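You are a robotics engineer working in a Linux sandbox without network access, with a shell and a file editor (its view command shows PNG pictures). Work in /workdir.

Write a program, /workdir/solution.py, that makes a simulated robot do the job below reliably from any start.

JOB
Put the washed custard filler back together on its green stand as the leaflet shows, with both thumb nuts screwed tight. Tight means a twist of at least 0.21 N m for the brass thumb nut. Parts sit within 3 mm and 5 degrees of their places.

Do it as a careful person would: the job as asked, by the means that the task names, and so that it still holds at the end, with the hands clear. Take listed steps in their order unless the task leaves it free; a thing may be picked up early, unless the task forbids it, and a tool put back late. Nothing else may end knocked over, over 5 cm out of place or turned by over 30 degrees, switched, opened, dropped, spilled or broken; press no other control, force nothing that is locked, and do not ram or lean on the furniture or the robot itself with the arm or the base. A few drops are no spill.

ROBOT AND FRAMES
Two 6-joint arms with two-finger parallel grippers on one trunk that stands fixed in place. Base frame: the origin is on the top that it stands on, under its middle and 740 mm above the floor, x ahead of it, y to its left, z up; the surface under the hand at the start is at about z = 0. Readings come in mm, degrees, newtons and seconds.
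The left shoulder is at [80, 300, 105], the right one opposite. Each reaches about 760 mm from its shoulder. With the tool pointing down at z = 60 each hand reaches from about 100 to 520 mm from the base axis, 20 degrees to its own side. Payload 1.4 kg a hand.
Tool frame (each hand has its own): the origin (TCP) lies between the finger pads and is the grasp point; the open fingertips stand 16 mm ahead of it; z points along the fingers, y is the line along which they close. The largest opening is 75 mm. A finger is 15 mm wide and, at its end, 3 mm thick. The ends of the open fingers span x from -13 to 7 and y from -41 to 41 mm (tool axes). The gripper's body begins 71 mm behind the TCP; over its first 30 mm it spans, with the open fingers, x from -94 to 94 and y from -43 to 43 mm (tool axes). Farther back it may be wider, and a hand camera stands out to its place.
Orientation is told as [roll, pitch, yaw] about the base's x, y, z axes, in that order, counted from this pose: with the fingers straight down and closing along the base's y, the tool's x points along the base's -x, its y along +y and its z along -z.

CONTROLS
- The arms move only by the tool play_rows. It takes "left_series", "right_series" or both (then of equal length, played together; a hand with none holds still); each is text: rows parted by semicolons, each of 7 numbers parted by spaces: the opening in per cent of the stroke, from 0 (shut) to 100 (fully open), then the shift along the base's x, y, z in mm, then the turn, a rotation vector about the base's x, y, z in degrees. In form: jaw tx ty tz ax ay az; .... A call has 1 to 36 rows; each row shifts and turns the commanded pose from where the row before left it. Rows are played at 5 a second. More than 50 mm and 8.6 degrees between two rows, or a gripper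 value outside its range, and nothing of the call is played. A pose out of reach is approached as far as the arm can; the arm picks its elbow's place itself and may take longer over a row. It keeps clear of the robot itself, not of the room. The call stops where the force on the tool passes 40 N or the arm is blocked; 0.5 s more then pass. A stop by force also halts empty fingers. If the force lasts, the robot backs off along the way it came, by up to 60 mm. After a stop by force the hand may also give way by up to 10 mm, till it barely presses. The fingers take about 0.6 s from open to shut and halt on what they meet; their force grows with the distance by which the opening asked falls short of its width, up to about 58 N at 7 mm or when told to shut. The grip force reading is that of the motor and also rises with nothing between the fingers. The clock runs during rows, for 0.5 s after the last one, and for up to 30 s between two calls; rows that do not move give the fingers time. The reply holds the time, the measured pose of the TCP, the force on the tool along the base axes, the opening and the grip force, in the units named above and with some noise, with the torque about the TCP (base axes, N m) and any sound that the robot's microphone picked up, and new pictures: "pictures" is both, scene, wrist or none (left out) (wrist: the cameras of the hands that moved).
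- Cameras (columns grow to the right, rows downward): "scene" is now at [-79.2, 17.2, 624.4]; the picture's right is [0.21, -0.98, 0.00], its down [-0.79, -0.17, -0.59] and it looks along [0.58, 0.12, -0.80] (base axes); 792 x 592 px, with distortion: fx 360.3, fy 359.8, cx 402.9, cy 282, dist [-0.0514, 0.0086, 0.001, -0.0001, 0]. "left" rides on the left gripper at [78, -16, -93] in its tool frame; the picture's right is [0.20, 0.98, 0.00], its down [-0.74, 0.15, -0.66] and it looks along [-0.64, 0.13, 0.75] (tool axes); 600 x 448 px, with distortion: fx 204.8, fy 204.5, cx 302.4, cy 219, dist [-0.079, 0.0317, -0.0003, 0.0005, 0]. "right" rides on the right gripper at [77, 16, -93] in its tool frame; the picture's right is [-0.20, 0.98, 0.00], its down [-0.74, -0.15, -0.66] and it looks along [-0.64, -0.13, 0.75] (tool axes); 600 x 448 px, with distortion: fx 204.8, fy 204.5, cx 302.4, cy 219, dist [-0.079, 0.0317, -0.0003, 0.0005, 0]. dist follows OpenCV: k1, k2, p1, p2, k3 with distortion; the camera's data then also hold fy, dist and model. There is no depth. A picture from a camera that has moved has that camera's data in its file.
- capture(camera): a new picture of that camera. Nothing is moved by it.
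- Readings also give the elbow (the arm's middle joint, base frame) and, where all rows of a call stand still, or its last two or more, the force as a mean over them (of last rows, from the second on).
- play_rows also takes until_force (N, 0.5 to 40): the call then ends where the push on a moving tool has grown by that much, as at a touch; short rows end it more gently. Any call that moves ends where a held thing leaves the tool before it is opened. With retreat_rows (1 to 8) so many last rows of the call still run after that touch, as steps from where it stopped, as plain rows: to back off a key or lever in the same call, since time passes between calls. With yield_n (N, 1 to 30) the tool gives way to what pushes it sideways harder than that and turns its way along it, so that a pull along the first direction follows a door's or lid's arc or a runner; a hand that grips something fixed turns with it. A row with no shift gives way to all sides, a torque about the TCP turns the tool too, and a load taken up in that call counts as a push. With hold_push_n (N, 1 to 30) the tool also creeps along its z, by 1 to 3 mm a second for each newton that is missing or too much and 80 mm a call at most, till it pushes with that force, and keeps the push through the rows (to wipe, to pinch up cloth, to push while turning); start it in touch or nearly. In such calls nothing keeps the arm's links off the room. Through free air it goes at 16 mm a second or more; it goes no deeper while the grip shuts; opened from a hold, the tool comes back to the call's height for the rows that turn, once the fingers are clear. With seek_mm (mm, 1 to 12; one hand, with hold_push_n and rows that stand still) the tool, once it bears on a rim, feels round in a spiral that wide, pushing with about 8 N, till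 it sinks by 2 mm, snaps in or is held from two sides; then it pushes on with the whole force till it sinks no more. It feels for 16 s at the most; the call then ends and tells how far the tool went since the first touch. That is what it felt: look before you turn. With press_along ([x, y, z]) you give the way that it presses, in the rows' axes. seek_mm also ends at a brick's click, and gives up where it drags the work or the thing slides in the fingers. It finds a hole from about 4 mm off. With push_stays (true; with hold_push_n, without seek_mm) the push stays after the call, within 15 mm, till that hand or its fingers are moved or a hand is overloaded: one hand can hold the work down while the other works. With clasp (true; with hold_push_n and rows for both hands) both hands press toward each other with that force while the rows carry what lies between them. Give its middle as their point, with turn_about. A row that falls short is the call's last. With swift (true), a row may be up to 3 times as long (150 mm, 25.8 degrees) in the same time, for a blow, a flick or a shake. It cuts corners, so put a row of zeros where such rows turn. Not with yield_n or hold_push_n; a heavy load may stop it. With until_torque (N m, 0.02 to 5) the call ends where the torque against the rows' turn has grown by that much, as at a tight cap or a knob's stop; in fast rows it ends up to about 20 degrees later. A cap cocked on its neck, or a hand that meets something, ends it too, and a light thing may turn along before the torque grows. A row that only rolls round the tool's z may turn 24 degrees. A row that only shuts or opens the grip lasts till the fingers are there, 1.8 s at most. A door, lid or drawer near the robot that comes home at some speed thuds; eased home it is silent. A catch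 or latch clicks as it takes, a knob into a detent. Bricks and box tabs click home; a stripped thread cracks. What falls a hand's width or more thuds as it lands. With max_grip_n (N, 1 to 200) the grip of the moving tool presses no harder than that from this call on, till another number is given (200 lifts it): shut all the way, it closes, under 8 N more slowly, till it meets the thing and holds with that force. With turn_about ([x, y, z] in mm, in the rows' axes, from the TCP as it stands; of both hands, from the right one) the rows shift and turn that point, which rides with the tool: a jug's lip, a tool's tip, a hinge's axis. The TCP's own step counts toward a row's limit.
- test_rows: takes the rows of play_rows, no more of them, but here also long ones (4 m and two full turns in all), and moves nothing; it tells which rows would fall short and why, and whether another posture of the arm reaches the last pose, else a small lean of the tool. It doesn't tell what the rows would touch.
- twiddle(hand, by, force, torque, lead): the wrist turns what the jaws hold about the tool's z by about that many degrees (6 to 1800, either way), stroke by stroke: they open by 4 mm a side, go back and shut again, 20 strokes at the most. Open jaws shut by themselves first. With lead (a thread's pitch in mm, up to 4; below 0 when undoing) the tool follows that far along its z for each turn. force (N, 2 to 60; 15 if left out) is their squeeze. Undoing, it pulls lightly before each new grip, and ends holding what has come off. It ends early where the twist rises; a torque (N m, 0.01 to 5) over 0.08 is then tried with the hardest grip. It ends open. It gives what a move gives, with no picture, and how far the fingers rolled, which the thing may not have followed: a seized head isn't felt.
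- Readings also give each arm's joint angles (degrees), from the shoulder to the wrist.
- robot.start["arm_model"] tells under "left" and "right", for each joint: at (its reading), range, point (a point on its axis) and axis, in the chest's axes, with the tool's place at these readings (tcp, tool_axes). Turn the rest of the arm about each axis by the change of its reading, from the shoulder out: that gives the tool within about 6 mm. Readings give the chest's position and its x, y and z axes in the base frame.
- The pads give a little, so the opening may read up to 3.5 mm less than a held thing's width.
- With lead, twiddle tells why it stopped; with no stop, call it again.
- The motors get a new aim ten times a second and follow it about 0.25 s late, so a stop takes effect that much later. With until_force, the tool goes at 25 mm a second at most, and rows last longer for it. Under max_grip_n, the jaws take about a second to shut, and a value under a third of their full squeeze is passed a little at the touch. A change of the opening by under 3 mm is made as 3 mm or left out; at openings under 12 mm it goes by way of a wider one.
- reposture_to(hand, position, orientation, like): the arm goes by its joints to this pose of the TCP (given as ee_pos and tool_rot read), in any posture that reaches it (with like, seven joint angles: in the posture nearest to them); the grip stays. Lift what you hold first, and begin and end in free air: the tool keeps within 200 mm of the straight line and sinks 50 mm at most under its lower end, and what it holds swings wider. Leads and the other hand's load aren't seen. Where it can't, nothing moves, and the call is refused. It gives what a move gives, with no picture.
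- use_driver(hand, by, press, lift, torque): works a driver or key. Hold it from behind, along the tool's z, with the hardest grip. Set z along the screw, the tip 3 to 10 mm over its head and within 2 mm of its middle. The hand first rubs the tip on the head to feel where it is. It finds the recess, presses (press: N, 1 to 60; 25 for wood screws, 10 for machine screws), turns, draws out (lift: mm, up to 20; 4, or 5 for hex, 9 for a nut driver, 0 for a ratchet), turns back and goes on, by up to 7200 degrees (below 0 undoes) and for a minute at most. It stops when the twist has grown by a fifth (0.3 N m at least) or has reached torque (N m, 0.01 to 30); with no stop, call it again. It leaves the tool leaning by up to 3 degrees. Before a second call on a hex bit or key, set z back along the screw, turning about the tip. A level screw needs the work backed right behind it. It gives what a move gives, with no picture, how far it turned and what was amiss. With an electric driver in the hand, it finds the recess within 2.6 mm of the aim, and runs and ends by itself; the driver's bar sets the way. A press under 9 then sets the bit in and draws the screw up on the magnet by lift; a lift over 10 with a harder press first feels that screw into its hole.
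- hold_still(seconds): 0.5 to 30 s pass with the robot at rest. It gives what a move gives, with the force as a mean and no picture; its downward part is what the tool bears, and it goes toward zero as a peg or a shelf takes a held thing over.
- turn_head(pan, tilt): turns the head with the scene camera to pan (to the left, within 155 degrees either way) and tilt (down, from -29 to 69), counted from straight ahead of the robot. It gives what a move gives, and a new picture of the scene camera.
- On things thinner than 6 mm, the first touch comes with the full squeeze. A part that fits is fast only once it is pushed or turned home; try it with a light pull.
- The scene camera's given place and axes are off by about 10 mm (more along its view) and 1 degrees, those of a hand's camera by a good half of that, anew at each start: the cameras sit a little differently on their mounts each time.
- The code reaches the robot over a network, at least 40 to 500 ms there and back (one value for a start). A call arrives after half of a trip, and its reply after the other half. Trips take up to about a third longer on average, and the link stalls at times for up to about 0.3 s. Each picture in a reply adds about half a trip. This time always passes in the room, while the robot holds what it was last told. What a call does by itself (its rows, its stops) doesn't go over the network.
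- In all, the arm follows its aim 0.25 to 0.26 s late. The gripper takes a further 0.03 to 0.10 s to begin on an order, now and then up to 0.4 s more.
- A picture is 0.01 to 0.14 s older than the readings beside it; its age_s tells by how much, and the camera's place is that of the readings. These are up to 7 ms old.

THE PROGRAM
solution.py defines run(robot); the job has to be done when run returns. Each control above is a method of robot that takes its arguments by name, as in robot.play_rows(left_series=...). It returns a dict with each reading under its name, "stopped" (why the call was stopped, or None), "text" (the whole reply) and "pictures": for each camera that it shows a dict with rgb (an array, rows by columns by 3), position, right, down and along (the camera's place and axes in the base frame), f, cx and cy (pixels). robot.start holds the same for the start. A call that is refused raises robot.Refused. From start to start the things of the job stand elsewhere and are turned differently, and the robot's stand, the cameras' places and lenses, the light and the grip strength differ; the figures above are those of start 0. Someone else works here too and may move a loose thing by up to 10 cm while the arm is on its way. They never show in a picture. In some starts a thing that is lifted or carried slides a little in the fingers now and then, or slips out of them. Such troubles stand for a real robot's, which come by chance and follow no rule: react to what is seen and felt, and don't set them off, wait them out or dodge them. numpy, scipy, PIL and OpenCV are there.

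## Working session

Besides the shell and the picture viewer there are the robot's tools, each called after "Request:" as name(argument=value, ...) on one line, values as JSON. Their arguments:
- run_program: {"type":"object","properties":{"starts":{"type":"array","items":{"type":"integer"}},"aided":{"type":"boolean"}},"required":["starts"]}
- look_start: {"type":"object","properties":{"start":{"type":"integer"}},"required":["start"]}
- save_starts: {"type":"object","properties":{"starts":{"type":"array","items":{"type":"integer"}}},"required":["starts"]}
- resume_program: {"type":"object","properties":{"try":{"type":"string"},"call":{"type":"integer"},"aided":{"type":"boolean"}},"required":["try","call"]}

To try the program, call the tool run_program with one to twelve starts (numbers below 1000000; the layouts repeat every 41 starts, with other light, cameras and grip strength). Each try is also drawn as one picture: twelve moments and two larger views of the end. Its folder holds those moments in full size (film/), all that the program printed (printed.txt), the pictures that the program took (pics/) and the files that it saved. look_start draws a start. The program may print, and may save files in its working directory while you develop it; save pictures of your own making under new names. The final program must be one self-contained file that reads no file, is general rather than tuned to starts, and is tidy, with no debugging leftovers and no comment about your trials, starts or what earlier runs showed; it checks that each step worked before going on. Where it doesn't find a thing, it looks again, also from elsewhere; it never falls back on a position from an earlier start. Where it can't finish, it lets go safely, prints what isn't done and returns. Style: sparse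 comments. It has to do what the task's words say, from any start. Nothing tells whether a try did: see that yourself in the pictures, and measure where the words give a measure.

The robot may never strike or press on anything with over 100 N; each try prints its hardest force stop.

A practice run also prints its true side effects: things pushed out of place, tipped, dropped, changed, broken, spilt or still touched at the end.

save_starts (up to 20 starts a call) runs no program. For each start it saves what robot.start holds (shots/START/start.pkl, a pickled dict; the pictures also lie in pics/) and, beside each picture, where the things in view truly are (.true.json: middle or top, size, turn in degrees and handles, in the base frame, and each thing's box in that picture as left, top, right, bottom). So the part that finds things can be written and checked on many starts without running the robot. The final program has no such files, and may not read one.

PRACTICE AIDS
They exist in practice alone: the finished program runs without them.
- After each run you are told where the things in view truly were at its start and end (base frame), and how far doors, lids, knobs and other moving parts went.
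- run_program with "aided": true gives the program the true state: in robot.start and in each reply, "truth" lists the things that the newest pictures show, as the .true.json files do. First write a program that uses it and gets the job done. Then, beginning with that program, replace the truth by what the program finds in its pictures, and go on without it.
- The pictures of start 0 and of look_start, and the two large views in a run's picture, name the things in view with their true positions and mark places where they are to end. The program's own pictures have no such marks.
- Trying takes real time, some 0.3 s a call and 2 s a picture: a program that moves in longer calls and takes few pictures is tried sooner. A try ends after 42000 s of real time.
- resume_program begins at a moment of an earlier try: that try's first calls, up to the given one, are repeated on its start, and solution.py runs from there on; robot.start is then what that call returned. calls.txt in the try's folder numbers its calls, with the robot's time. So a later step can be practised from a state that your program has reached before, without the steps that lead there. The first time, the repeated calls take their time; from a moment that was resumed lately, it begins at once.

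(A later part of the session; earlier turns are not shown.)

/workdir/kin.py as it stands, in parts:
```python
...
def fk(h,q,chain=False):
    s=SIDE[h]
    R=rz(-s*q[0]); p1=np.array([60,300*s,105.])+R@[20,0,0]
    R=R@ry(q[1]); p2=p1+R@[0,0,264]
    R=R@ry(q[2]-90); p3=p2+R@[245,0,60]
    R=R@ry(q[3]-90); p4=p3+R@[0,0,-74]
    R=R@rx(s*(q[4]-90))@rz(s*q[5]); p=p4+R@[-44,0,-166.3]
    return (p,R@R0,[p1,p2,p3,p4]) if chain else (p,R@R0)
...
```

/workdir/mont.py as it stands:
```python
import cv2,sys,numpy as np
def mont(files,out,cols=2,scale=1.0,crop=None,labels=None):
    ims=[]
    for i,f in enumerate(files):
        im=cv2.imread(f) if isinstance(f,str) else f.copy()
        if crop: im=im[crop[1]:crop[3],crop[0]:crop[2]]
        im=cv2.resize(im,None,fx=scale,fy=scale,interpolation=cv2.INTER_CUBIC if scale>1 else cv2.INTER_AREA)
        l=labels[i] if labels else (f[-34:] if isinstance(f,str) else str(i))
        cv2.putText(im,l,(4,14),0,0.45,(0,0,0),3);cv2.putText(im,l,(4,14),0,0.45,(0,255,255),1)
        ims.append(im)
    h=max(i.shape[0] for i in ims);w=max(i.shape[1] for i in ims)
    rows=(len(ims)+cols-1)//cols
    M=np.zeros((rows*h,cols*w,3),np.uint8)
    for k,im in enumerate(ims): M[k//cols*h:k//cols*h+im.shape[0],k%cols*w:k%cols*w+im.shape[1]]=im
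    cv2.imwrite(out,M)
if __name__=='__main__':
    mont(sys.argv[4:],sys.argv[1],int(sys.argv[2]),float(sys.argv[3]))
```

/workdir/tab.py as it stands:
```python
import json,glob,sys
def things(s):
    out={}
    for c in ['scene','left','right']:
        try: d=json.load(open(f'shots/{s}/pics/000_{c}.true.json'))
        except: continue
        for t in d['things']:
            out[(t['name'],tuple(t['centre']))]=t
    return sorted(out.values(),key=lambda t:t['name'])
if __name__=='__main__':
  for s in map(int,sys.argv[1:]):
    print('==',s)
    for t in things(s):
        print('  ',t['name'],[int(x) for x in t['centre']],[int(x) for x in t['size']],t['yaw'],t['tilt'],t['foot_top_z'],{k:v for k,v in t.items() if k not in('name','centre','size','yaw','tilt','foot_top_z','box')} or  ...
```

View /tmp/a.png

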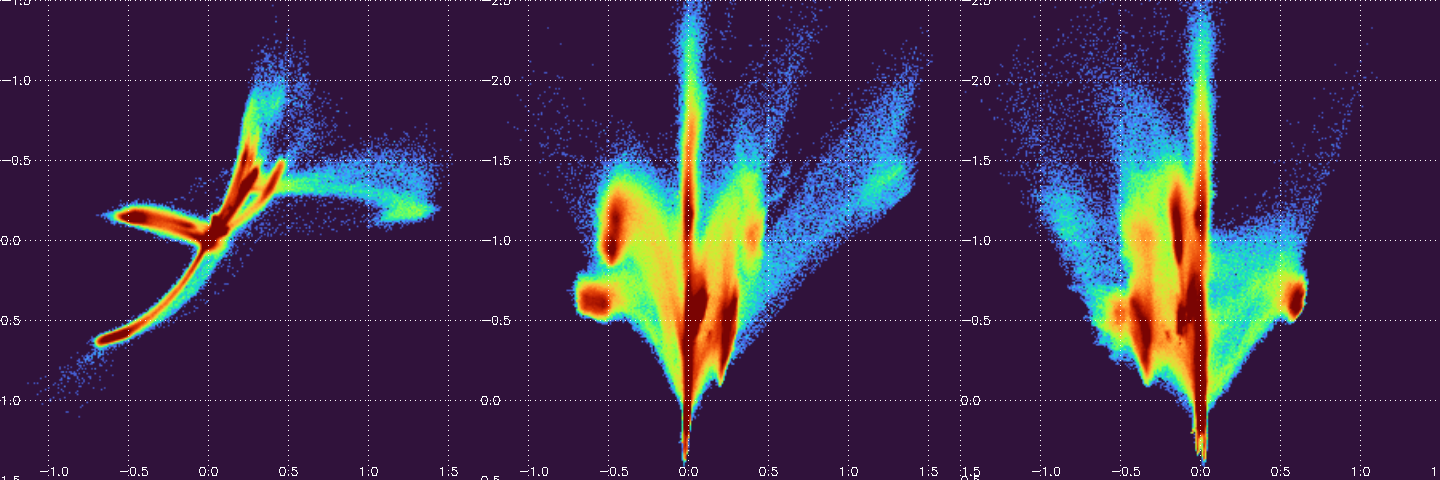

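```bash
mkdir -p /workdir/src && cd /workdir/src && cat > p1_geo.py <<'E'
"""Puts the custard filler together on its stand.

Parts are found by fitting their outlines to the pictures. The stand doubles as the gauge by
which the errors of arms and cameras are learned. Units are mm and degrees throughout.
"""
from functools import lru_cache
from itertools import product

import cv2
import numpy as np
from scipy.spatial import ConvexHull
from scipy.spatial.transform import Rotation

RNG = np.random.default_rng(0)
UP = np.array([0., 0., 1.])


# ---------------------------------------------------------------- poses

def pose(p=(0, 0, 0), R=np.eye(3)):
    M = np.eye(4)
    M[:3, :3], M[:3, 3] = R, p
    return M


def inverse(M):
    return pose(-M[:3, :3].T @ M[:3, 3], M[:3, :3].T)


def apply(M, X):
    return np.asarray(X, float) @ M[:3, :3].T + M[:3, 3]


def about(axis, angle):
    c, s = np.cos(np.radians(angle)), np.sin(np.radians(angle))
    i, j = (axis + 1) % 3, (axis + 2) % 3
    R = np.eye(3)
    R[i, i], R[i, j], R[j, i], R[j, j] = c, -s, s, c
    return R


def turn(vector):
    return Rotation.from_rotvec(vector, degrees=True).as_matrix()


def nudge(M, d):
    """M shifted by d[:3] and turned by d[3:] about its own origin, in the outer axes."""
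    return pose(M[:3, 3] + d[:3], turn(d[3:]) @ M[:3, :3])


def offset(A, B):
    """The d for which nudge(B, d) is A."""
    spin = Rotation.from_matrix(A[:3, :3] @ B[:3, :3].T).as_rotvec(degrees=True)
    return np.r_[A[:3, 3] - B[:3, 3], spin]


def shifted(M, d):
    return pose(M[:3, 3] + d, M[:3, :3])


def heading(v):
    return np.degrees(np.arctan2(v[1], v[0]))


def lean(M):
    return np.degrees(np.arccos(np.clip(M[2, 2], -1, 1)))


def length(v):
    return np.linalg.norm(v, axis=-1)


def spread(*sigmas):
    return np.diag(np.square(np.array(sigmas, float)))


# ---------------------------------------------------------------- kinematics

SIDES = {'left': 1, 'right': -1}
FLIP = np.diag([-1., 1., -1.])
TCP = np.array([-44, 0, -166.3])
FOREARM = np.array([245., 0., 60.])
Q_MIN = np.array([-143., -80., 24., -80., 8., -112.])
Q_MAX = np.array([168., 112., 168., 84., 172., 112.])


def links(side, q):
    """Poses of upper arm, forearm, wrist and tool."""
    R = about(2, -side * q[0])
    upper = pose([60, 300 * side, 105] + 20 * R[:, 0], R @ about(1, q[1]))
    fore = pose(apply(upper, 264 * UP), R @ about(1, q[1] + q[2] - 90))
    wrist = pose(apply(fore, FOREARM), R @ about(1, q[1] + q[2] + q[3] - 180))
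    R = wrist[:3, :3] @ about(0, side * (q[4] - 90)) @ about(2, side * q[5])
    return upper, fore, wrist, pose(apply(wrist, -74 * UP) + R @ TCP, R @ FLIP)


def forward(side, q):
    return links(side, q)[3]


def joints(side, M):
    """Joint angles for tool poses (..., 4, 4); NaN beyond the arm's length."""
    R = M[..., :3, :3] @ FLIP
    w = M[..., :3, 3] - R @ TCP - [60, 300 * side, 105]
    swing = np.arctan2(w[..., 1], w[..., 0])
    c, s = np.cos(swing)[..., None], np.sin(swing)[..., None]
    outward, across = c * R[..., 0, :] + s * R[..., 1, :], c * R[..., 1, :] - s * R[..., 0, :]
    pitch = np.arctan2(outward[..., 2], R[..., 2, 2])
    x = np.hypot(w[..., 0], w[..., 1]) - 20 + 74 * np.sin(pitch)
    z = w[..., 2] + 74 * np.cos(pitch)
    fore = length(FOREARM)
    k = (x * x + z * z - 264 ** 2 - fore ** 2) / (2 * 264 * fore)
    bend = np.arccos(np.where(abs(k) < 1, k, np.nan))
    shoulder = np.arctan2(x, z) - np.arctan2(fore * np.sin(bend), 264 + fore * np.cos(bend))
    elbow = bend + np.arctan2(FOREARM[2], FOREARM[0])
    return np.degrees(np.stack([
        -side * swing, shoulder, elbow, pitch + np.pi - shoulder - elbow,
        np.pi / 2 - side * np.arcsin(np.clip(across[..., 2], -1, 1)),
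        side * np.arctan2(across[..., 0], across[..., 1])], -1))


def leeway(q):
    return np.nan_to_num(np.minimum(q - Q_MIN, Q_MAX - q).min(-1), nan=-90)
E
cat > p2_shapes.py <<'E'


# ---------------------------------------------------------------- shapes

def ring(r, z, y=0):
    a = np.linspace(0, 2 * np.pi, int(np.clip(2 * r, 10, 32)), endpoint=False)
    return np.c_[r * np.cos(a), y + r * np.sin(a), z + 0 * a, -np.sin(a), np.cos(a), 0 * a]


def line(a, b, step=7):
    a, d = np.array(a, float), np.subtract(b, a)
    n = int(np.clip(length(d) / step, 1, 40))
    return np.c_[a + np.outer((np.arange(n) + .5) / n, d), np.tile(d / length(d), (n, 1))]


def border(half_x, half_y, z, corner=3):
    x, y = half_x - corner, half_y - corner
    return [line([s * half_x, -y, z], [s * half_x, y, z]) for s in (-1, 1)] + \
           [line([-x, s * half_y, z], [x, s * half_y, z], 4) for s in (-1, 1)]


def box(xs, ys, zs):
    return np.array(list(product(xs, ys, zs)), float)


def turned(profile, y=0):
    return [(*a, *b, y) for a, b in zip(profile, profile[1:]) if b[1] > a[1]]


def skin(corners, step):
    """Points spread over the convex hull of the corners."""
    points = []
    for a, b, c in corners[ConvexHull(corners).simplices]:
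        n = int(length(np.array([a - b, b - c, c - a])).max() / step * 2) + 1
        i, j = np.triu_indices(n + 1)
        points.append(a + np.outer(i, b - a) / n + np.outer(n - j, c - a) / n)
    points = np.vstack(points)
    first = np.unique(np.round(points / step), axis=0, return_index=True)[1]
    return np.vstack([corners, points[first]])


class Shape:
    """Upright cones (r0, z0, r1, z1, y) and convex hulls, with the edges that a camera sees."""

    def __init__(self, cones=(), hulls=(), edges=(), colour=None, painted=None, clear=False, step=8):
        self.cones = np.array(cones, float).reshape(-1, 5)
        self.planes = [np.unique(ConvexHull(h).equations.round(6), axis=0) for h in hulls]
        self.edges = np.vstack([np.zeros((0, 6)), *edges])
        self.colour, self.painted, self.clear = colour, painted or self, clear
        rims = [np.vstack([ring(r0, z0, y), ring(r1, z1, y)])[:, :3] for r0, z0, r1, z1, y in cones]
        self.pieces, self.step = [*rims, *hulls], step
        self.corners = np.vstack(self.pieces)
        self.low, self.high = self.corners.min(0), self.corners.max(0)
        self.centre, self.radius = (self.low + self.high) / 2, length(self.high - self.low) / 2
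        self.probes = RNG.uniform(self.low - 9, self.high + 9, (260, 3))

    @lru_cache(maxsize=None)
    def surface(self):
        return np.vstack([skin(piece, self.step) for piece in self.pieces])

    def gap(self, X):
        gaps = [(X @ p[:, :3].T + p[:, 3]).max(1) for p in self.planes]
        for r0, z0, r1, z1, y in self.cones:
            out = np.hypot(X[:, 0], X[:, 1] - y) - np.interp(X[:, 2], (z0, z1), (r0, r1))
            over = np.maximum(z0 - X[:, 2], X[:, 2] - z1)
            gaps.append(np.where((out > 0) & (over > 0), np.hypot(out, over), np.maximum(out, over)))
        return np.min(gaps, 0)

    def hides(self, X, eye, margin=-.15):
        D = eye - X + 1e-7
        hit = np.zeros(len(X), bool)
        for p in self.planes:
            rate = D @ p[:, :3].T
            t = (margin - X @ p[:, :3].T - p[:, 3]) / rate
            hit |= np.where(rate < 0, t, 0).max(1).clip(0) < np.where(rate > 0, t, 1).min(1).clip(None, 1)
        if len(self.cones):
            r0, z0, r1, z1, y = self.cones.T[:, :, None]
            ends = (z0 - margin - X[:, 2]) / D[:, 2], (z1 + margin - X[:, 2]) / D[:, 2]
            near, far = np.minimum(*ends).clip(0), np.maximum(*ends).clip(None, 1)
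            slope, x, y = (r1 - r0) / (z1 - z0), X[:, 0], X[:, 1] - y
            r, dr = r0 + margin + slope * (X[:, 2] - z0), slope * D[:, 2]
            a, b = D[:, 0] ** 2 + D[:, 1] ** 2 - dr ** 2, x * D[:, 0] + y * D[:, 1] - r * dr
            t = np.array([near, far, np.clip(-b / a.clip(1e-9), near, far)])
            hit |= ((near < far) & (((a * t + 2 * b) * t).min(0) + x * x + y * y < r * r)).any(0)
        return hit

    def outline(self, eye):
        """Points and directions of the edges and silhouettes that can be seen from eye."""
        curves = [self.edges]
        for r0, z0, r1, z1, y in self.cones:
            e = eye - [0, y, 0]
            c = (r0 + (r1 - r0) * (e[2] - z0) / (z1 - z0)) / np.hypot(*e[:2])
            if abs(c) < .9 and z1 - z0 > 3:
                for a in np.arctan2(e[1], e[0]) + np.arccos(c) * np.array([-1, 1]):
                    d = np.array([np.cos(a), np.sin(a), 0])
                    curves.append(line(d * r0 + [0, y, z0], d * r1 + [0, y, z1], 3))
        curves = np.vstack(curves)
        return curves if self.clear else curves[~self.hides(curves[:, :3], eye)]


def lathe(profile, rings=(), **more):
    return Shape(turned(profile), edges=[ring(*p) for p in rings], **more)


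def strip(half_x, half_y, height, holes, colour, corner=3):
    edges = border(half_x, half_y, height, corner) + [ring(r, height, y) for r, y in holes]
    if height > 5:
        edges += border(half_x, half_y, 0, corner)
    return Shape(hulls=[box((-half_x, half_x), (-half_y, half_y), (0, height))], edges=edges, colour=colour)


STATIONS, STUDS = (-76, 0, 76), (-122, 122)
SHELF, STUD_TOP = 80, 168
FOOT = box((-55, 55), (-140, 140), (0, 8))
STAND = Shape(
    [c for y in STUDS for c in turned([(9, 8), (9, 66), (4, 66), (4, 167), (3, STUD_TOP)], y)],
    [FOOT, box((-27, 27), (-136, 136), (66, SHELF))],
    border(55, 140, 0, 14) + border(55, 140, 8, 14) + border(27, 136, 66) + border(27, 136, SHELF)
    + [ring(11.5, SHELF, y) for y in STATIONS] + [ring(3, STUD_TOP, y) for y in STUDS],
    'green', Shape(hulls=[FOOT]))
STUD_HOLES = [(4.3, y) for y in STUDS]
PISTON_HEAD = [(15.5, 0), (15.5, 10), (8, 10), (8, 37), (21, 37), (21, 45)]
SHAPES = {
    'gasket': strip(26, 136, 4, [(11.5, y) for y in STATIONS] + STUD_HOLES, 'blue'),
    'plate': strip(26, 136, 6, [(16.5, y) for y in STATIONS] + STUD_HOLES, 'steel'),
    'bar': strip(14, 100, 18, [(5, y) for y in STATIONS], 'walnut', 8),
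    'nozzle': lathe([(4, 0), (11, 14), (11, 33), (16, 33), (16, 51)],
                    [(16, 33), (16, 51), (5.5, 51)], colour='white'),
    'valve': lathe([(3, 0), (5, 5), (5, 25), (9, 25), (9, 35)], [(9, 25), (8.6, 35)], colour='red'),
    'barrel': lathe([(21.5, 0), (21.5, 62)], [(21.5, 0), (21.5, 62), (17.5, 62)], colour='amber'),
    'nut': lathe([(14, 0), (14, 17)], [(14, 0), (14, 17), (4, 17)], colour='brass'),
    'piston': lathe(PISTON_HEAD + [(8, 45), (8, 70), (4, 70), (4, 84), (2, 87)],
                    [(15.5, 0), (21, 37), (21, 45), (8, 45)], colour='black', painted=lathe(PISTON_HEAD)),
    'rack': strip(55.5, 100, 49, [], 'beech'),
}

# Each row: which finger (0 is the body), then both ends of an edge of the right gripper.
GRIPPER_EDGES = np.array([
    (-1, 8.3, -1.0, 9.7, 8.2, -4.3, -8.7), (-1, 7.7, -5.2, -12.4, 6.7, -23.5, -53.1),
    (-1, -7.7, 0.8, 10.5, -51.1, -2.1, -36.6), (-1, 3.7, -0.1, 15.1, -4.7, -0.1, 14.9),
    (1, 1.5, 0, 14.4, -12.6, 0.1, 4.6), (1, -17.4, 0.2, -1.7, -50.1, 2.5, -36.6),
    (1, 8.3, 2.5, 9.4, 7.9, 6.6, -12.6), (1, 6.9, 8.1, -15.5, 3.6, 27.3, -54.3),
    (1, 6.3, 25.2, -55.8, 6.4, 25.2, -62.3), (-1, 6.6, -22.5, -57, 7.3, -21.7, -70.4),
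    (0, -10.2, 4.1, -66.7, -12.2, 27.8, -66.2), (0, -7.2, -41.4, -82.9, -7.2, -41.5, -86.9),
    (0, -8.1, 36, -81.4, -9.8, 36.4, -84.9)])
# Sections of a finger: z, its x range, its thickness.
FINGER = [(15.5, (-6, 6), 2.5), (9, (-10, 8.3), 3), (-11, (-26, 8.3), 7), (-55, (-68, 8), 27), (-72, (-90, 8), 27)]
MOUNTS = {1: pose([76.5, -16.4, -94.4], turn([-34.36, -27.94, 74.7])),
          -1: pose([77.9, 15.8, -94.0], turn([-29.5, -36.23, 96.82]))}


@lru_cache(maxsize=None)
def fingers(opening):
    sections = [[box(xs, (s * opening / 2, s * (opening / 2 + thick)), [z]) for z, xs, thick in FINGER]
                for s in (-1, 1)]
    return Shape(hulls=[np.vstack(part) for f in sections for part in (f[:3], f[2:])], step=7)


@lru_cache(maxsize=None)
def palm(side):
    barrel = np.vstack([ring(30, -90)[::3, :3], ring(30, -190)[::3, :3]]) - [44, 0, 0]
    return Shape(hulls=[box((-94, 8), (-43, 43), (-90, -66)), barrel], step=10)


@lru_cache(maxsize=None)
def camera(side):
    body = apply(MOUNTS[side], box((-15, 15), (-15, 15), (-28, 2)))
    return Shape(hulls=[body, np.vstack([body[0::2] / 2 + body.mean(0) / 2, box([-16], (-8, 8), (-150, -100))])])


def gripper_edges(side, opening):
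    shift = np.outer(GRIPPER_EDGES[:, 0], [0, opening / 2, 0])
    ends = [(GRIPPER_EDGES[:, k:k + 3] + shift) * [1, -side, 1] for k in (1, 4)]
    return Shape(hulls=[np.vstack(ends)], edges=[line(a, b, 2.5) for a, b in zip(*ends)], clear=True)


LINKS = [Shape(hulls=[box((-34, 34), (-36, 36), (-30, 230)), box((-42, 42), (-48, 48), (190, 305))], step=22),
         Shape(hulls=[box((-35, 75), (-45, 45), (-35, 98)), box((60, 275), (-32, 32), (28, 92))], step=22),
         Shape(hulls=[box((-36, 36), (-36, 36), (-105, 30))], step=16)]
PEDESTAL = Shape([(44, 0, 44, 130, 0)], [box((-38, 38), (-102, 102), (0, 12))])
MAST = Shape([(46, 0, 46, 25, 0)], [np.vstack([box((-25, 25), (-25, 25), [0]), box((-110, -20), (-30, 30), [560])])])
LEAFLET = Shape(hulls=[np.vstack([box((0, 190), (-212, 212), [0]), box((152, 162), (-212, 212), [264])])],
                edges=[apply_edges for apply_edges in (
                    line([0, -208, 0], [0, 208, 0]), line([152, -208, 264], [152, 208, 264]),
                    line([0, -212, 0], [152, -212, 264]), line([0, 212, 0], [152, 212, 264]))])
E
cat > p3_vision.py <<'E'


# ---------------------------------------------------------------- vision

# log red/green, log blue/green and log brightness against the table: middle, then half width.
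COLOURS = {
    'green': ((-.47, -.15, -1.15), (.26, .17, .8)), 'blue': ((-.6, .58, -.7), (.35, .33, .8)),
    'red': ((1.15, -.25, -1.5), (.6, .35, 1.)), 'walnut': ((.43, -.42, -1.1), (.15, .2, .6)),
    'beech': ((.26, -.39, -.55), (.11, .15, .55)), 'brass': ((.34, -.85, -1.1), (.22, .36, .8)),
    'amber': ((.2, -.48, -.45), (.15, .38, .55)), 'steel': ((.05, -.11, -.55), (.07, .075, .45)),
    'black': ((0, 0, -2.3), (.25, .25, 1.05)),
}


def blur(image, sigma):
    return cv2.GaussianBlur(image, (0, 0), sigma)


def sample(image, u):
    u = u.astype(np.float32)
    return cv2.remap(image, u[..., 0], u[..., 1], cv2.INTER_LINEAR, borderMode=cv2.BORDER_REPLICATE)


class View:
    """A picture, the camera's pose, and the bodies (shape, pose) that may hide things in it."""

    def __init__(self, picture, M, bodies=()):
        self.pose, self.bodies = M, list(bodies)
        self.focal = np.array([picture['f'], picture['fy']])
        self.middle = np.array([picture['cx'], picture['cy']])
        self.lens = np.array(picture['dist'], float)
        self.image = blur(np.asarray(picture['rgb'])[..., :3].astype(np.float32), .6)
        self.maps = {}

    def project(self, X):
        c = apply(inverse(self.pose), X)
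        p = c[..., :2] / c[..., 2:].clip(1e-3)
        x, y = p[..., 0], p[..., 1]
        r = np.minimum(x * x + y * y, 5)
        k1, k2, p1, p2, k3 = self.lens
        g = 1 + r * (k1 + r * (k2 + r * k3))
        bent = x * g + 2 * p1 * x * y + p2 * (r + 2 * x * x), y * g + p1 * (r + 2 * y * y) + 2 * p2 * x * y
        return np.stack(bent, -1) * self.focal + self.middle

    def frames(self, X, border=5):
        u = self.project(X)
        return ((u > border) & (u < np.array(self.image.shape[1::-1]) - 1 - border)).all(-1)

    def shows(self, X):
        ok = self.frames(X)
        for shape, M in self.bodies:
            if ok.any():
                local = inverse(M)
                ok[ok] = ~shape.hides(apply(local, X[ok]), apply(local, self.pose[:3, 3]), .6)
        return ok

    def normals(self, X, D):
        u = self.project(X)
        t = self.project(X + .05 * D) - u
        return u, t[:, ::-1] * [1, -1] / (length(t)[:, None] + 1e-9)

    def cached(self, key, make):
        if key not in self.maps:
            self.maps[key] = make()
        return self.maps[key]

    def tones(self):
        L = np.log(self.image + 6)
        some = L[::4, ::4].reshape(-1, 3)
        bright = some[(np.ptp(some, axis=1) < .25) & (some[:, 1] >= np.percentile(some[:, 1], 60))]
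        L -= np.median(bright if len(bright) > 50 else some, 0)
        return np.dstack([L[..., 0] - L[..., 1], L[..., 2] - L[..., 1], L[..., 1]])

    def likeness(self, colour):
        tones = self.cached('tones', self.tones)
        if colour == 'white':
            small = np.uint8(self.image[::3, ::3, 1].clip(0, 255))
            around = cv2.resize(cv2.medianBlur(small, 25), tones.shape[1::-1])
            brighter = np.log((self.image[..., 1] + 6) / (around + 6.))
            return np.float32((brighter / .12).clip(0, 1) * (length(tones[..., :2]) < .1))
        middle, width = np.float32(COLOURS[colour])
        return 1 / (1 + np.square((tones - middle) / width).sum(2) ** 3)

    def tint(self, colour, sigma):
        return self.cached((colour, sigma), lambda: blur(self.cached(colour, lambda: self.likeness(colour)), sigma))

    def directions(self):
        """Edge direction as a doubled angle, of length near 1 on a clear edge."""
        L = np.log(self.image + 25)
        gx, gy = cv2.Sobel(L, -1, 1, 0) / 8, cv2.Sobel(L, -1, 0, 1) / 8
        xx, yy, xy = (gx * gx).sum(2), (gy * gy).sum(2), (gx * gy).sum(2)
        return np.dstack([xx - yy, 2 * xy]) / (xx + yy + .03 ** 2)[..., None]

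    def grain(self, sigma):
        return self.cached(sigma, lambda: blur(self.cached('directions', self.directions), sigma))

    def nearest_edges(self, u, n, reach):
        """Signed distance along n to the edge nearest each pixel u, and a weight for it."""
        t = np.arange(-reach - 1, reach + 1.01, .5)
        across = u[:, None] + t[:, None] * n[:, None]
        along = (n[:, ::-1] * [1, -1])[:, None]
        profile = sum(sample(self.image, across + k * along) for k in (-1, 0, 1)) / 3
        slope = length(profile[:, 2:] - profile[:, :-2])
        a, b, c = slope[:, :-2], slope[:, 1:-1], slope[:, 2:]
        at = t[2:-2] + .25 * (a - c) / np.minimum(a - 2 * b + c, -1e-6)
        weight = ((b >= a) & (b > c)) * b * b / (b * b + 60)
        best = np.arange(len(u)), (weight * np.exp(-(t[2:-2] / reach) ** 2)).argmax(1)
        return np.where(weight[best] > 0, at[best], 0), weight[best]


def visible_edges(view, shape, M):
    curves = shape.outline(apply(inverse(M), view.pose[:3, 3]))
    X, D = apply(M, curves[:, :3]), curves[:, 3:] @ M[:3, :3].T
    seen = view.shows(X)
    return X[seen], D[seen], seen.mean() if len(seen) else 0.


def colour_probes(view, shape, M):
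    """Points that should show the shape's colour, and points around them that should not."""
    eye, P = apply(inverse(M), view.pose[:3, 3]), shape.painted.probes
    inside = shape.painted.hides(2 * P - eye, eye)
    usable = view.shows(apply(M, P))
    if shape.painted is not shape:
        usable &= ~shape.hides(P + 25 * (eye - P) / length(eye - P)[:, None], eye)
    return apply(M, P[usable & inside]), apply(M, P[usable & ~inside])


def rate(view, shape, M, nudges=np.zeros((1, 6)), sigma=.5):
    """For each nudge of M: how well the edges match, how well the colour does, and the share in sight."""
    turns = turn(nudges[:, 3:]).transpose(0, 2, 1)

    def pixels(X):
        return view.project((X - M[:3, 3]) @ turns + M[:3, 3] + nudges[:, None, :3])

    X, D, share = visible_edges(view, shape, M)
    edge, colour = np.zeros((2, len(nudges)))
    if len(X) < 6:
        return edge, colour, 0.
    skip = len(X) // 160 + 1 if len(nudges) > 1 else 1
    X, n = X[::skip], view.normals(X[::skip], D[::skip])[1]
    doubled = np.c_[n[:, 0] ** 2 - n[:, 1] ** 2, 2 * n[:, 0] * n[:, 1]]
    edge = (sample(view.grain(sigma), pixels(X)) * doubled).sum(2).mean(1)
    if shape.colour:
        for points, sign in zip(colour_probes(view, shape, M), (1, -.6)):
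            if len(points):
                colour += sign * sample(view.tint(shape.colour, sigma), pixels(points)).mean(1)
    return edge, colour, share


def search(views, shape, M, cov, count=400, rounds=4):
    """The best matching pose near M, by narrowing rounds of random tries."""
    start, loose = M, np.linalg.inv(cov)
    scale = max(view.focal[0] / length(view.pose[:3, 3] - M[:3, 3]) for view in views)
    for _ in range(rounds):
        blurred = scale * (np.sqrt(np.trace(cov[:3, :3])) + np.radians(np.sqrt(cov[5, 5])) * shape.radius / 2) / 5
        sigma = min((.5, 1, 2, 4), key=lambda s: abs(np.log(s / blurred)))
        nudges = RNG.multivariate_normal(np.zeros(6), cov, count)
        nudges[0] = 0
        away = nudges + offset(M, start)
        score, total = -.002 * (away @ loose * away).sum(1), 0.
        rated = [rate(view, shape, M, nudges, sigma) for view in views]
        total = sum(share for _, _, share in rated) + 1e-6
        score += sum((edge + .6 * colour) * share for edge, colour, share in rated) / total
        best = nudges[np.argsort(-score)[:max(6, count // 40)]]
        M, cov = nudge(M, (best[0] + best.mean(0)) / 2), np.cov(best.T) + cov / 12
    return M


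def fit(views, shape, M, prior, cov, reaches=(4, 3, 2, 2)):
    """Refines M on the edges, given a prior pose; also returns what the pictures alone tell of it."""
    loose, known = np.linalg.inv(cov), np.zeros((6, 6))
    for reach in reaches:
        rows = [np.zeros((0, 8))]
        for view in views:
            X, D, _ = visible_edges(view, shape, M)
            if len(X):
                u, n = view.normals(X, D)
                slope = np.stack([((view.project(X + .01 * e) - u) * n).sum(1) for e in np.eye(3)], 1) / .01
                rows.append(np.c_[slope, np.radians(np.cross(X - M[:3, 3], slope)),
                                  np.transpose(view.nearest_edges(u, n, reach))])
        rows = np.vstack(rows)
        J, miss, weight = rows[:, :6], rows[:, 6], rows[:, 7]
        d = np.zeros(6)
        for width in reach * np.array([1, .5, .3, .25, .25]):
            w = weight / (1 + ((miss - J @ d) / width) ** 2) / .8 ** 2
            known = J.T @ (J * w[:, None])
            d = np.linalg.solve(known + loose, J.T @ (w * miss) + loose @ offset(prior, M))
        M = nudge(M, d)
    return M, known


def quality(views, shape, M):
    """Edge match, colour match, and the greatest share in sight."""
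    rated = np.array([[*np.ravel(r[:2]), r[2]] for r in (rate(view, shape, M) for view in views)])
    weight = rated[:, 2] ** 2 + 1e-9
    return (*(weight @ rated[:, :2] / weight.sum()), rated[:, 2].max())


def locate(views, shape, M, cov, **effort):
    return fit(views, shape, search(views, shape, M, cov, **effort), M, cov)[0]


def patches(view, colour, height, size, count):
    """Places (x, y, yaw) where an oblong of this colour and size may lie at this height."""
    cell = 4
    x, y = np.mgrid[-60:760:cell, -700:860:cell].astype(float)
    grid = np.dstack([x, y, 0 * x + height])
    top = sample(view.tint(colour, 1), view.project(grid)) * view.frames(grid)
    n = int(np.hypot(*size) / 2 / cell) + 4
    square = np.dstack([*np.mgrid[-n:n + 1, -n:n + 1] * cell, np.zeros((2 * n + 1,) * 2)])
    yaws = np.arange(0, 180, 6) if size[1] > 1.5 * size[0] else np.zeros(1)
    heat = []
    for yaw in yaws:
        out = (abs(square @ about(2, yaw))[..., :2] - np.divide(size, 2)).max(2)
        core, rim = out <= 0, (out > 3) & (out < 15)
        heat.append(cv2.filter2D(np.float32(top), -1, np.float32(core / core.sum() - .8 * rim / rim.sum())))
    best, heat = np.argmax(heat, 0), np.max(heat, 0)
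    peaks = np.argwhere((heat >= cv2.dilate(heat, np.ones((9, 9)))) & (heat > .12))
    peaks = sorted(map(tuple, peaks), key=lambda p: -heat[p])[:count]
    return [(x[p], y[p], yaws[best[p]]) for p in peaks]
E
cat > ../build.py <<'E'
import glob,sys
parts=sorted(glob.glob('/workdir/src/p*.py'))
src=''.join(open(p).read() for p in parts)
open('/workdir/lib.py','w').write(src)
extra=''.join(open('/workdir/src/'+f).read() for f in sys.argv[1:] if f!='-')
if sys.argv[1:]: open('/workdir/solution.py','w').write(src+extra)
E
cd .. && python build.py && cat > dbg.py <<'E'
import pickle,cv2,numpy as np
import lib
from lib import *
from mont import mont
np.set_printoptions(precision=2,suppress=True,linewidth=200)
def given(p): return pose(p['position'],Rotation.from_matrix(np.array([p['right'],p['down'],p['along']]).T).as_matrix())
def draw(view,items,scale=2,im=None,col=(0,255,255)):
    if im is None: im=cv2.resize(np.uint8(view.image[...,::-1].clip(0,255)),None,fx=scale,fy=scale,interpolation=cv2.INTER_CUBIC)
    for shape,M,*c in items:
        X=visible_edges(view,shape,M)[0] if len(shape.edges) else apply(M,shape.surface())
        for u in (view.project(X)+.5)*scale-.5:
            if 0<=u[0]<im.shape[1]-1 and 0<=u[1]<im.shape[0]-1: im[int(round(u[1])),int(round(u[0]))]=c[0] if c else col
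    return im
def armbodies(d,h):
    s=SIDES[h];L=links(s,np.delete(d[h+'_joint angles'],2))
    return list(zip(LINKS,L))+[(fingers(75),L[3]),(palm(s),L[3]),(camera(s),L[3]),(PEDESTAL,pose([60,300*s,0]))]
E
cat > /tmp/l.py <<'E'
import sys; sys.path.insert(0,'/workdir')
from dbg import *
import kin,time
q=np.array([10,20,80,60,100,30.]);print(abs(forward(1,q)[:3,3]-kin.fk('left',q)[0]).max(),joints(-1,forward(-1,q)),[len(s.surface()) for s in(fingers(40),palm(1),camera(1),*LINKS,*SHAPES.values())])
ims=[]
for s in(10,19):
    d=pickle.load(open(f'shots/{s}/start.pkl','rb'));v=View(d['pictures']['scene'],given(d['pictures']['scene']))
    ims.append(draw(v,armbodies(d,'left')+armbodies(d,'right')+[(MAST,pose())],1))
for h in SIDES:
    v=View(d['pictures'][h],MOUNTS[SIDES[h]]);g=gripper_edges(SIDES[h],75);t=time.time()
    J=np.eye(6);J[:3,3:]=np.radians(np.cross(np.eye(3),-v.pose[:3,3]).T);cov=J@spread(5,3,5.5,.5,.5,.5)@J.T
    M=locate([v],g,pose(),cov,count=1500);print(offset(M,pose()),quality([v],g,M),time.time()-t)
    ims.append(draw(v,[(fingers(75),M),(palm(1),M),(g,M,(0,0,255))],1.3))
mont(ims,'/tmp/a.png',2,1)
E
python /tmp/l.py
```

```text
5.684341886080802e-14 [ 10.  20.  80.  60. 100.  30.] [724, 549, 305, 340, 270, 186, 253, 498, 326, 246, 115, 306, 114, 426, 1168]
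[-4.08 -0.43 -1.65 -0.02  0.03 -0.02] (np.float64(0.8294831167545954), np.float64(0.0), np.float64(1.0)) 0.1014549732208252
[ 1.69 -2.17 -5.13  0.53 -0.01  0.04] (np.float64(0.7165382339031616), np.float64(0.0), np.float64(1.0)) 0.10156583786010742
```

View /tmp/a.png

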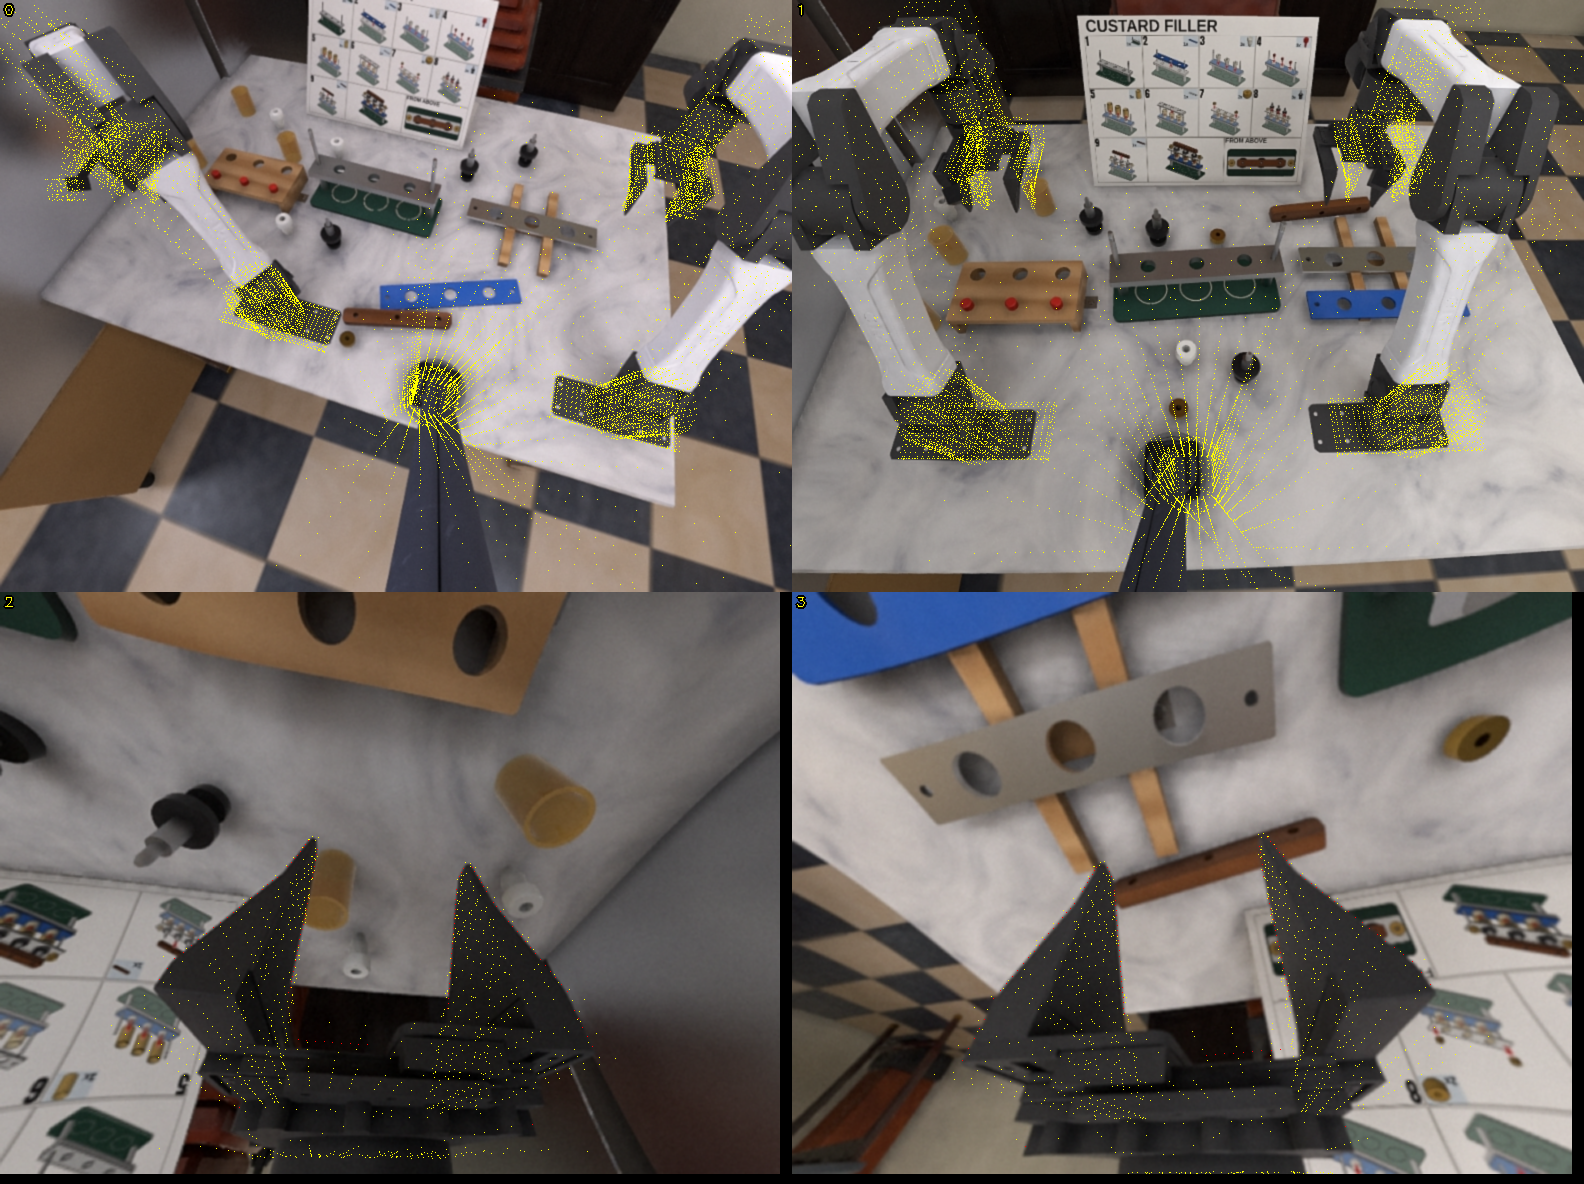

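```bash
cd /workdir && cat > det.py <<'E'
from dbg import *
from tab import things
import time,sys
NAME={'custard filler stand':'stand','white nozzle':'nozzle','blue gasket':'gasket','red valve':'valve','amber barrel':'barrel','black piston':'piston','clamp plate':'plate','wooden push bar':'bar','brass thumb nut':'nut'}
S=dict(SHAPES,stand=STAND)
CFG={'stand':(0,8,(70,280),2),'gasket':(16,20,(52,272),2),'plate':(16,22,(52,272),3),'bar':(3,15,(28,200),3),'rack':(0,40,(111,200),2),'valve':(24,55,(18,18),4),'nozzle':(0,42,(32,32),8),'barrel':(0,31,(48,48),7),'piston':(0,25,(44,44),8),'nut':(0,12,(28,28),5)}
out=[]
for s in range(0,41,2):
    d=pickle.load(open(f'shots/{s}/start.pkl','rb'));v=View(d['pictures']['scene'],given(d['pictures']['scene']),armbodies(d,'left')+armbodies(d,'right'))
    T=things(s);t0=time.time()
    for k,(z,h,size,n) in CFG.items():
        sh=S[k]
        for x,y,yaw in patches(v,sh.colour,h,size,n):
            if not v.shows(np.array([[x,y,h]]))[0]: continue
            long=size[1]>60
            M=locate([v],sh,pose([x,y,z],about(2,yaw)),spread(12,12 if not long else 20,6 if long else 1,.5,.5,4 if long else .1),count=400 if long else 120,rounds=4 if long else 3)
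            q=quality([v],sh,M);tr=[np.hypot(*(np.array(t['centre'][:2])-M[:2,3])) for t in T if NAME.get(t['name'])==k]
            out.append((k,s,min(tr+[999]),*q,*M[:2,3]))
    print('%.1f'%(time.time()-t0),end=' ')
pickle.dump(out,open('/tmp/det.pkl','wb'))
for k in CFG:
    A=np.array([o[1:] for o in out if o[0]==k]);g=A[:,1]<40
    print('\n',k,g.sum(),'true pct',np.percentile(A[g,2:4],[0,10,50],axis=0).T.ravel() if g.any() else '')
    F=A[~g];F=F[np.argsort(-(F[:,2]+F[:,3]))]
    print('  false',len(F),[(int(f[0]),*f[2:5].round(2).tolist(),int(f[5]),int(f[6])) for f in F[:4]])
    F=A[g];F=F[np.argsort((F[:,2]+F[:,3]))]
    print('  weak',[(int(f[0]),*f[2:5].round(2).tolist(),int(f[5]),int(f[6])) for f in F[:3]])
E
python det.py
```

```text
4.4 3.7 3.6 3.0 2.8 3.1 3.9 2.8 3.3 3.0 3.9 4.0 4.6 4.1 4.1 3.6 3.6 3.7 5.3 4.1 3.5 
 stand 21 true pct [0.72 0.75 0.77 0.78 0.79 0.8 ]
  false 21 [(22, 0.23, 0.2, 1.0, 661, 84), (30, 0.24, 0.16, 1.0, 639, -94), (16, 0.13, 0.24, 1.0, 403, 86), (8, 0.19, 0.18, 0.92, 648, -176)]
  weak [(22, 0.72, 0.8, 1.0, 396, 199), (10, 0.76, 0.78, 1.0, 373, 215), (34, 0.75, 0.8, 1.0, 332, 218)]

 gasket 22 true pct [0.87 0.88 0.9  0.79 0.86 0.88]
  false 19 [(32, 0.44, 0.57, 0.78, 292, -302), (4, 0.39, 0.55, 0.64, 299, -342), (36, 0.1, 0.23, 0.72, 240, -313), (14, 0.16, 0.17, 0.83, 228, -297)]
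  weak [(32, 0.87, 0.84, 0.54, 294, -379), (10, 0.93, 0.79, 1.0, 197, 8), (6, 0.88, 0.87, 1.0, 301, -101)]

 plate 34 true pct [0.48 0.65 0.7  0.59 0.64 0.68]
  false 28 [(20, 0.65, 0.56, 0.58, 404, -403), (26, 0.43, 0.61, 0.91, 334, -284), (32, 0.47, 0.55, 1.0, 399, -95), (24, 0.39, 0.58, 1.0, 389, -232)]
  weak [(18, 0.48, 0.68, 1.0, 387, -182), (4, 0.59, 0.65, 0.49, 388, -419), (26, 0.68, 0.65, 0.65, 331, -358)]

 bar 20 true pct [0.33 0.62 0.83 0.4  0.44 0.65]
  false 33 [(34, 0.78, 0.64, 1.0, 580, -162), (18, 0.41, 0.47, 0.98, 564, -229), (20, 0.45, 0.36, 0.52, 621, -324), (26, 0.42, 0.24, 0.73, 564, -301)]
  weak [(40, 0.33, 0.4, 0.81, 476, -367), (22, 0.62, 0.44, 1.0, 550, -157), (32, 0.59, 0.51, 0.85, 480, -355)]

 rack 0 true pct 
  false 41 [(34, 0.74, 0.81, 0.77, 323, 510), (34, 0.74, 0.81, 0.77, 323, 509), (26, 0.79, 0.75, 0.95, 268, 255), (32, 0.81, 0.72, 1.0, 312, 225)]
  weak []

 valve 47 true pct [0.37 0.42 0.5  0.42 0.5  0.62]
  false 20 [(16, 0.33, 0.17, 1.0, 771, 381), (6, 0.32, 0.16, 1.0, 750, 4), (36, 0.28, 0.18, 1.0, 762, -103), (28, 0.38, 0.08, 1.0, 708, -3)]
  weak [(16, 0.46, 0.42, 1.0, 298, 488), (38, 0.42, 0.47, 0.77, 325, 494), (10, 0.41, 0.5, 1.0, 302, 477)]

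 nozzle 11 true pct [0.46 0.63 0.7  0.47 0.58 0.74]
  false 130 [(32, 0.48, 0.73, 1.0, -57, 64), (20, 0.41, 0.79, 1.0, -38, 37), (14, 0.43, 0.75, 1.0, -35, 63), (8, 0.41, 0.75, 1.0, -36, 54)]
  weak [(34, 0.46, 0.47, 1.0, 534, 95), (34, 0.64, 0.59, 1.0, 117, 565), (12, 0.66, 0.58, 1.0, 245, 437)]

 barrel 73 true pct [0.22 0.49 0.69 0.43 0.68 0.86]
  false 63 [(34, 0.78, 0.83, 1.0, 672, 570), (34, 0.77, 0.83, 1.0, 675, 572), (22, 0.69, 0.87, 1.0, 563, 395), (22, 0.68, 0.88, 1.0, 561, 394)]
  weak [(38, 0.22, 0.43, 1.0, 376, 332), (36, 0.25, 0.6, 1.0, 500, 589), (16, 0.37, 0.67, 1.0, 466, 363)]

 piston 55 true pct [0.48 0.57 0.66 0.39 0.64 0.73]
  false 27 [(22, 0.62, 0.77, 1.0, 525, 481), (38, 0.61, 0.75, 1.0, 573, 386), (22, 0.51, 0.75, 1.0, 530, 236), (36, 0.35, 0.82, 0.43, 472, 686)]
  weak [(20, 0.55, 0.39, 1.0, 561, -123), (8, 0.49, 0.54, 1.0, 535, -184), (36, 0.48, 0.64, 1.0, 426, 326)]

 nut 1 true pct [0.9  0.9  0.9  0.48 0.48 0.48]
  false 99 [(20, 0.92, 0.67, 1.0, 174, -220), (26, 0.91, 0.67, 1.0, 75, -85), (4, 0.92, 0.65, 1.0, 159, -211), (30, 0.91, 0.65, 1.0, 99, -68)]
  weak [(14, 0.9, 0.48, 1.0, 205, -7)]
```

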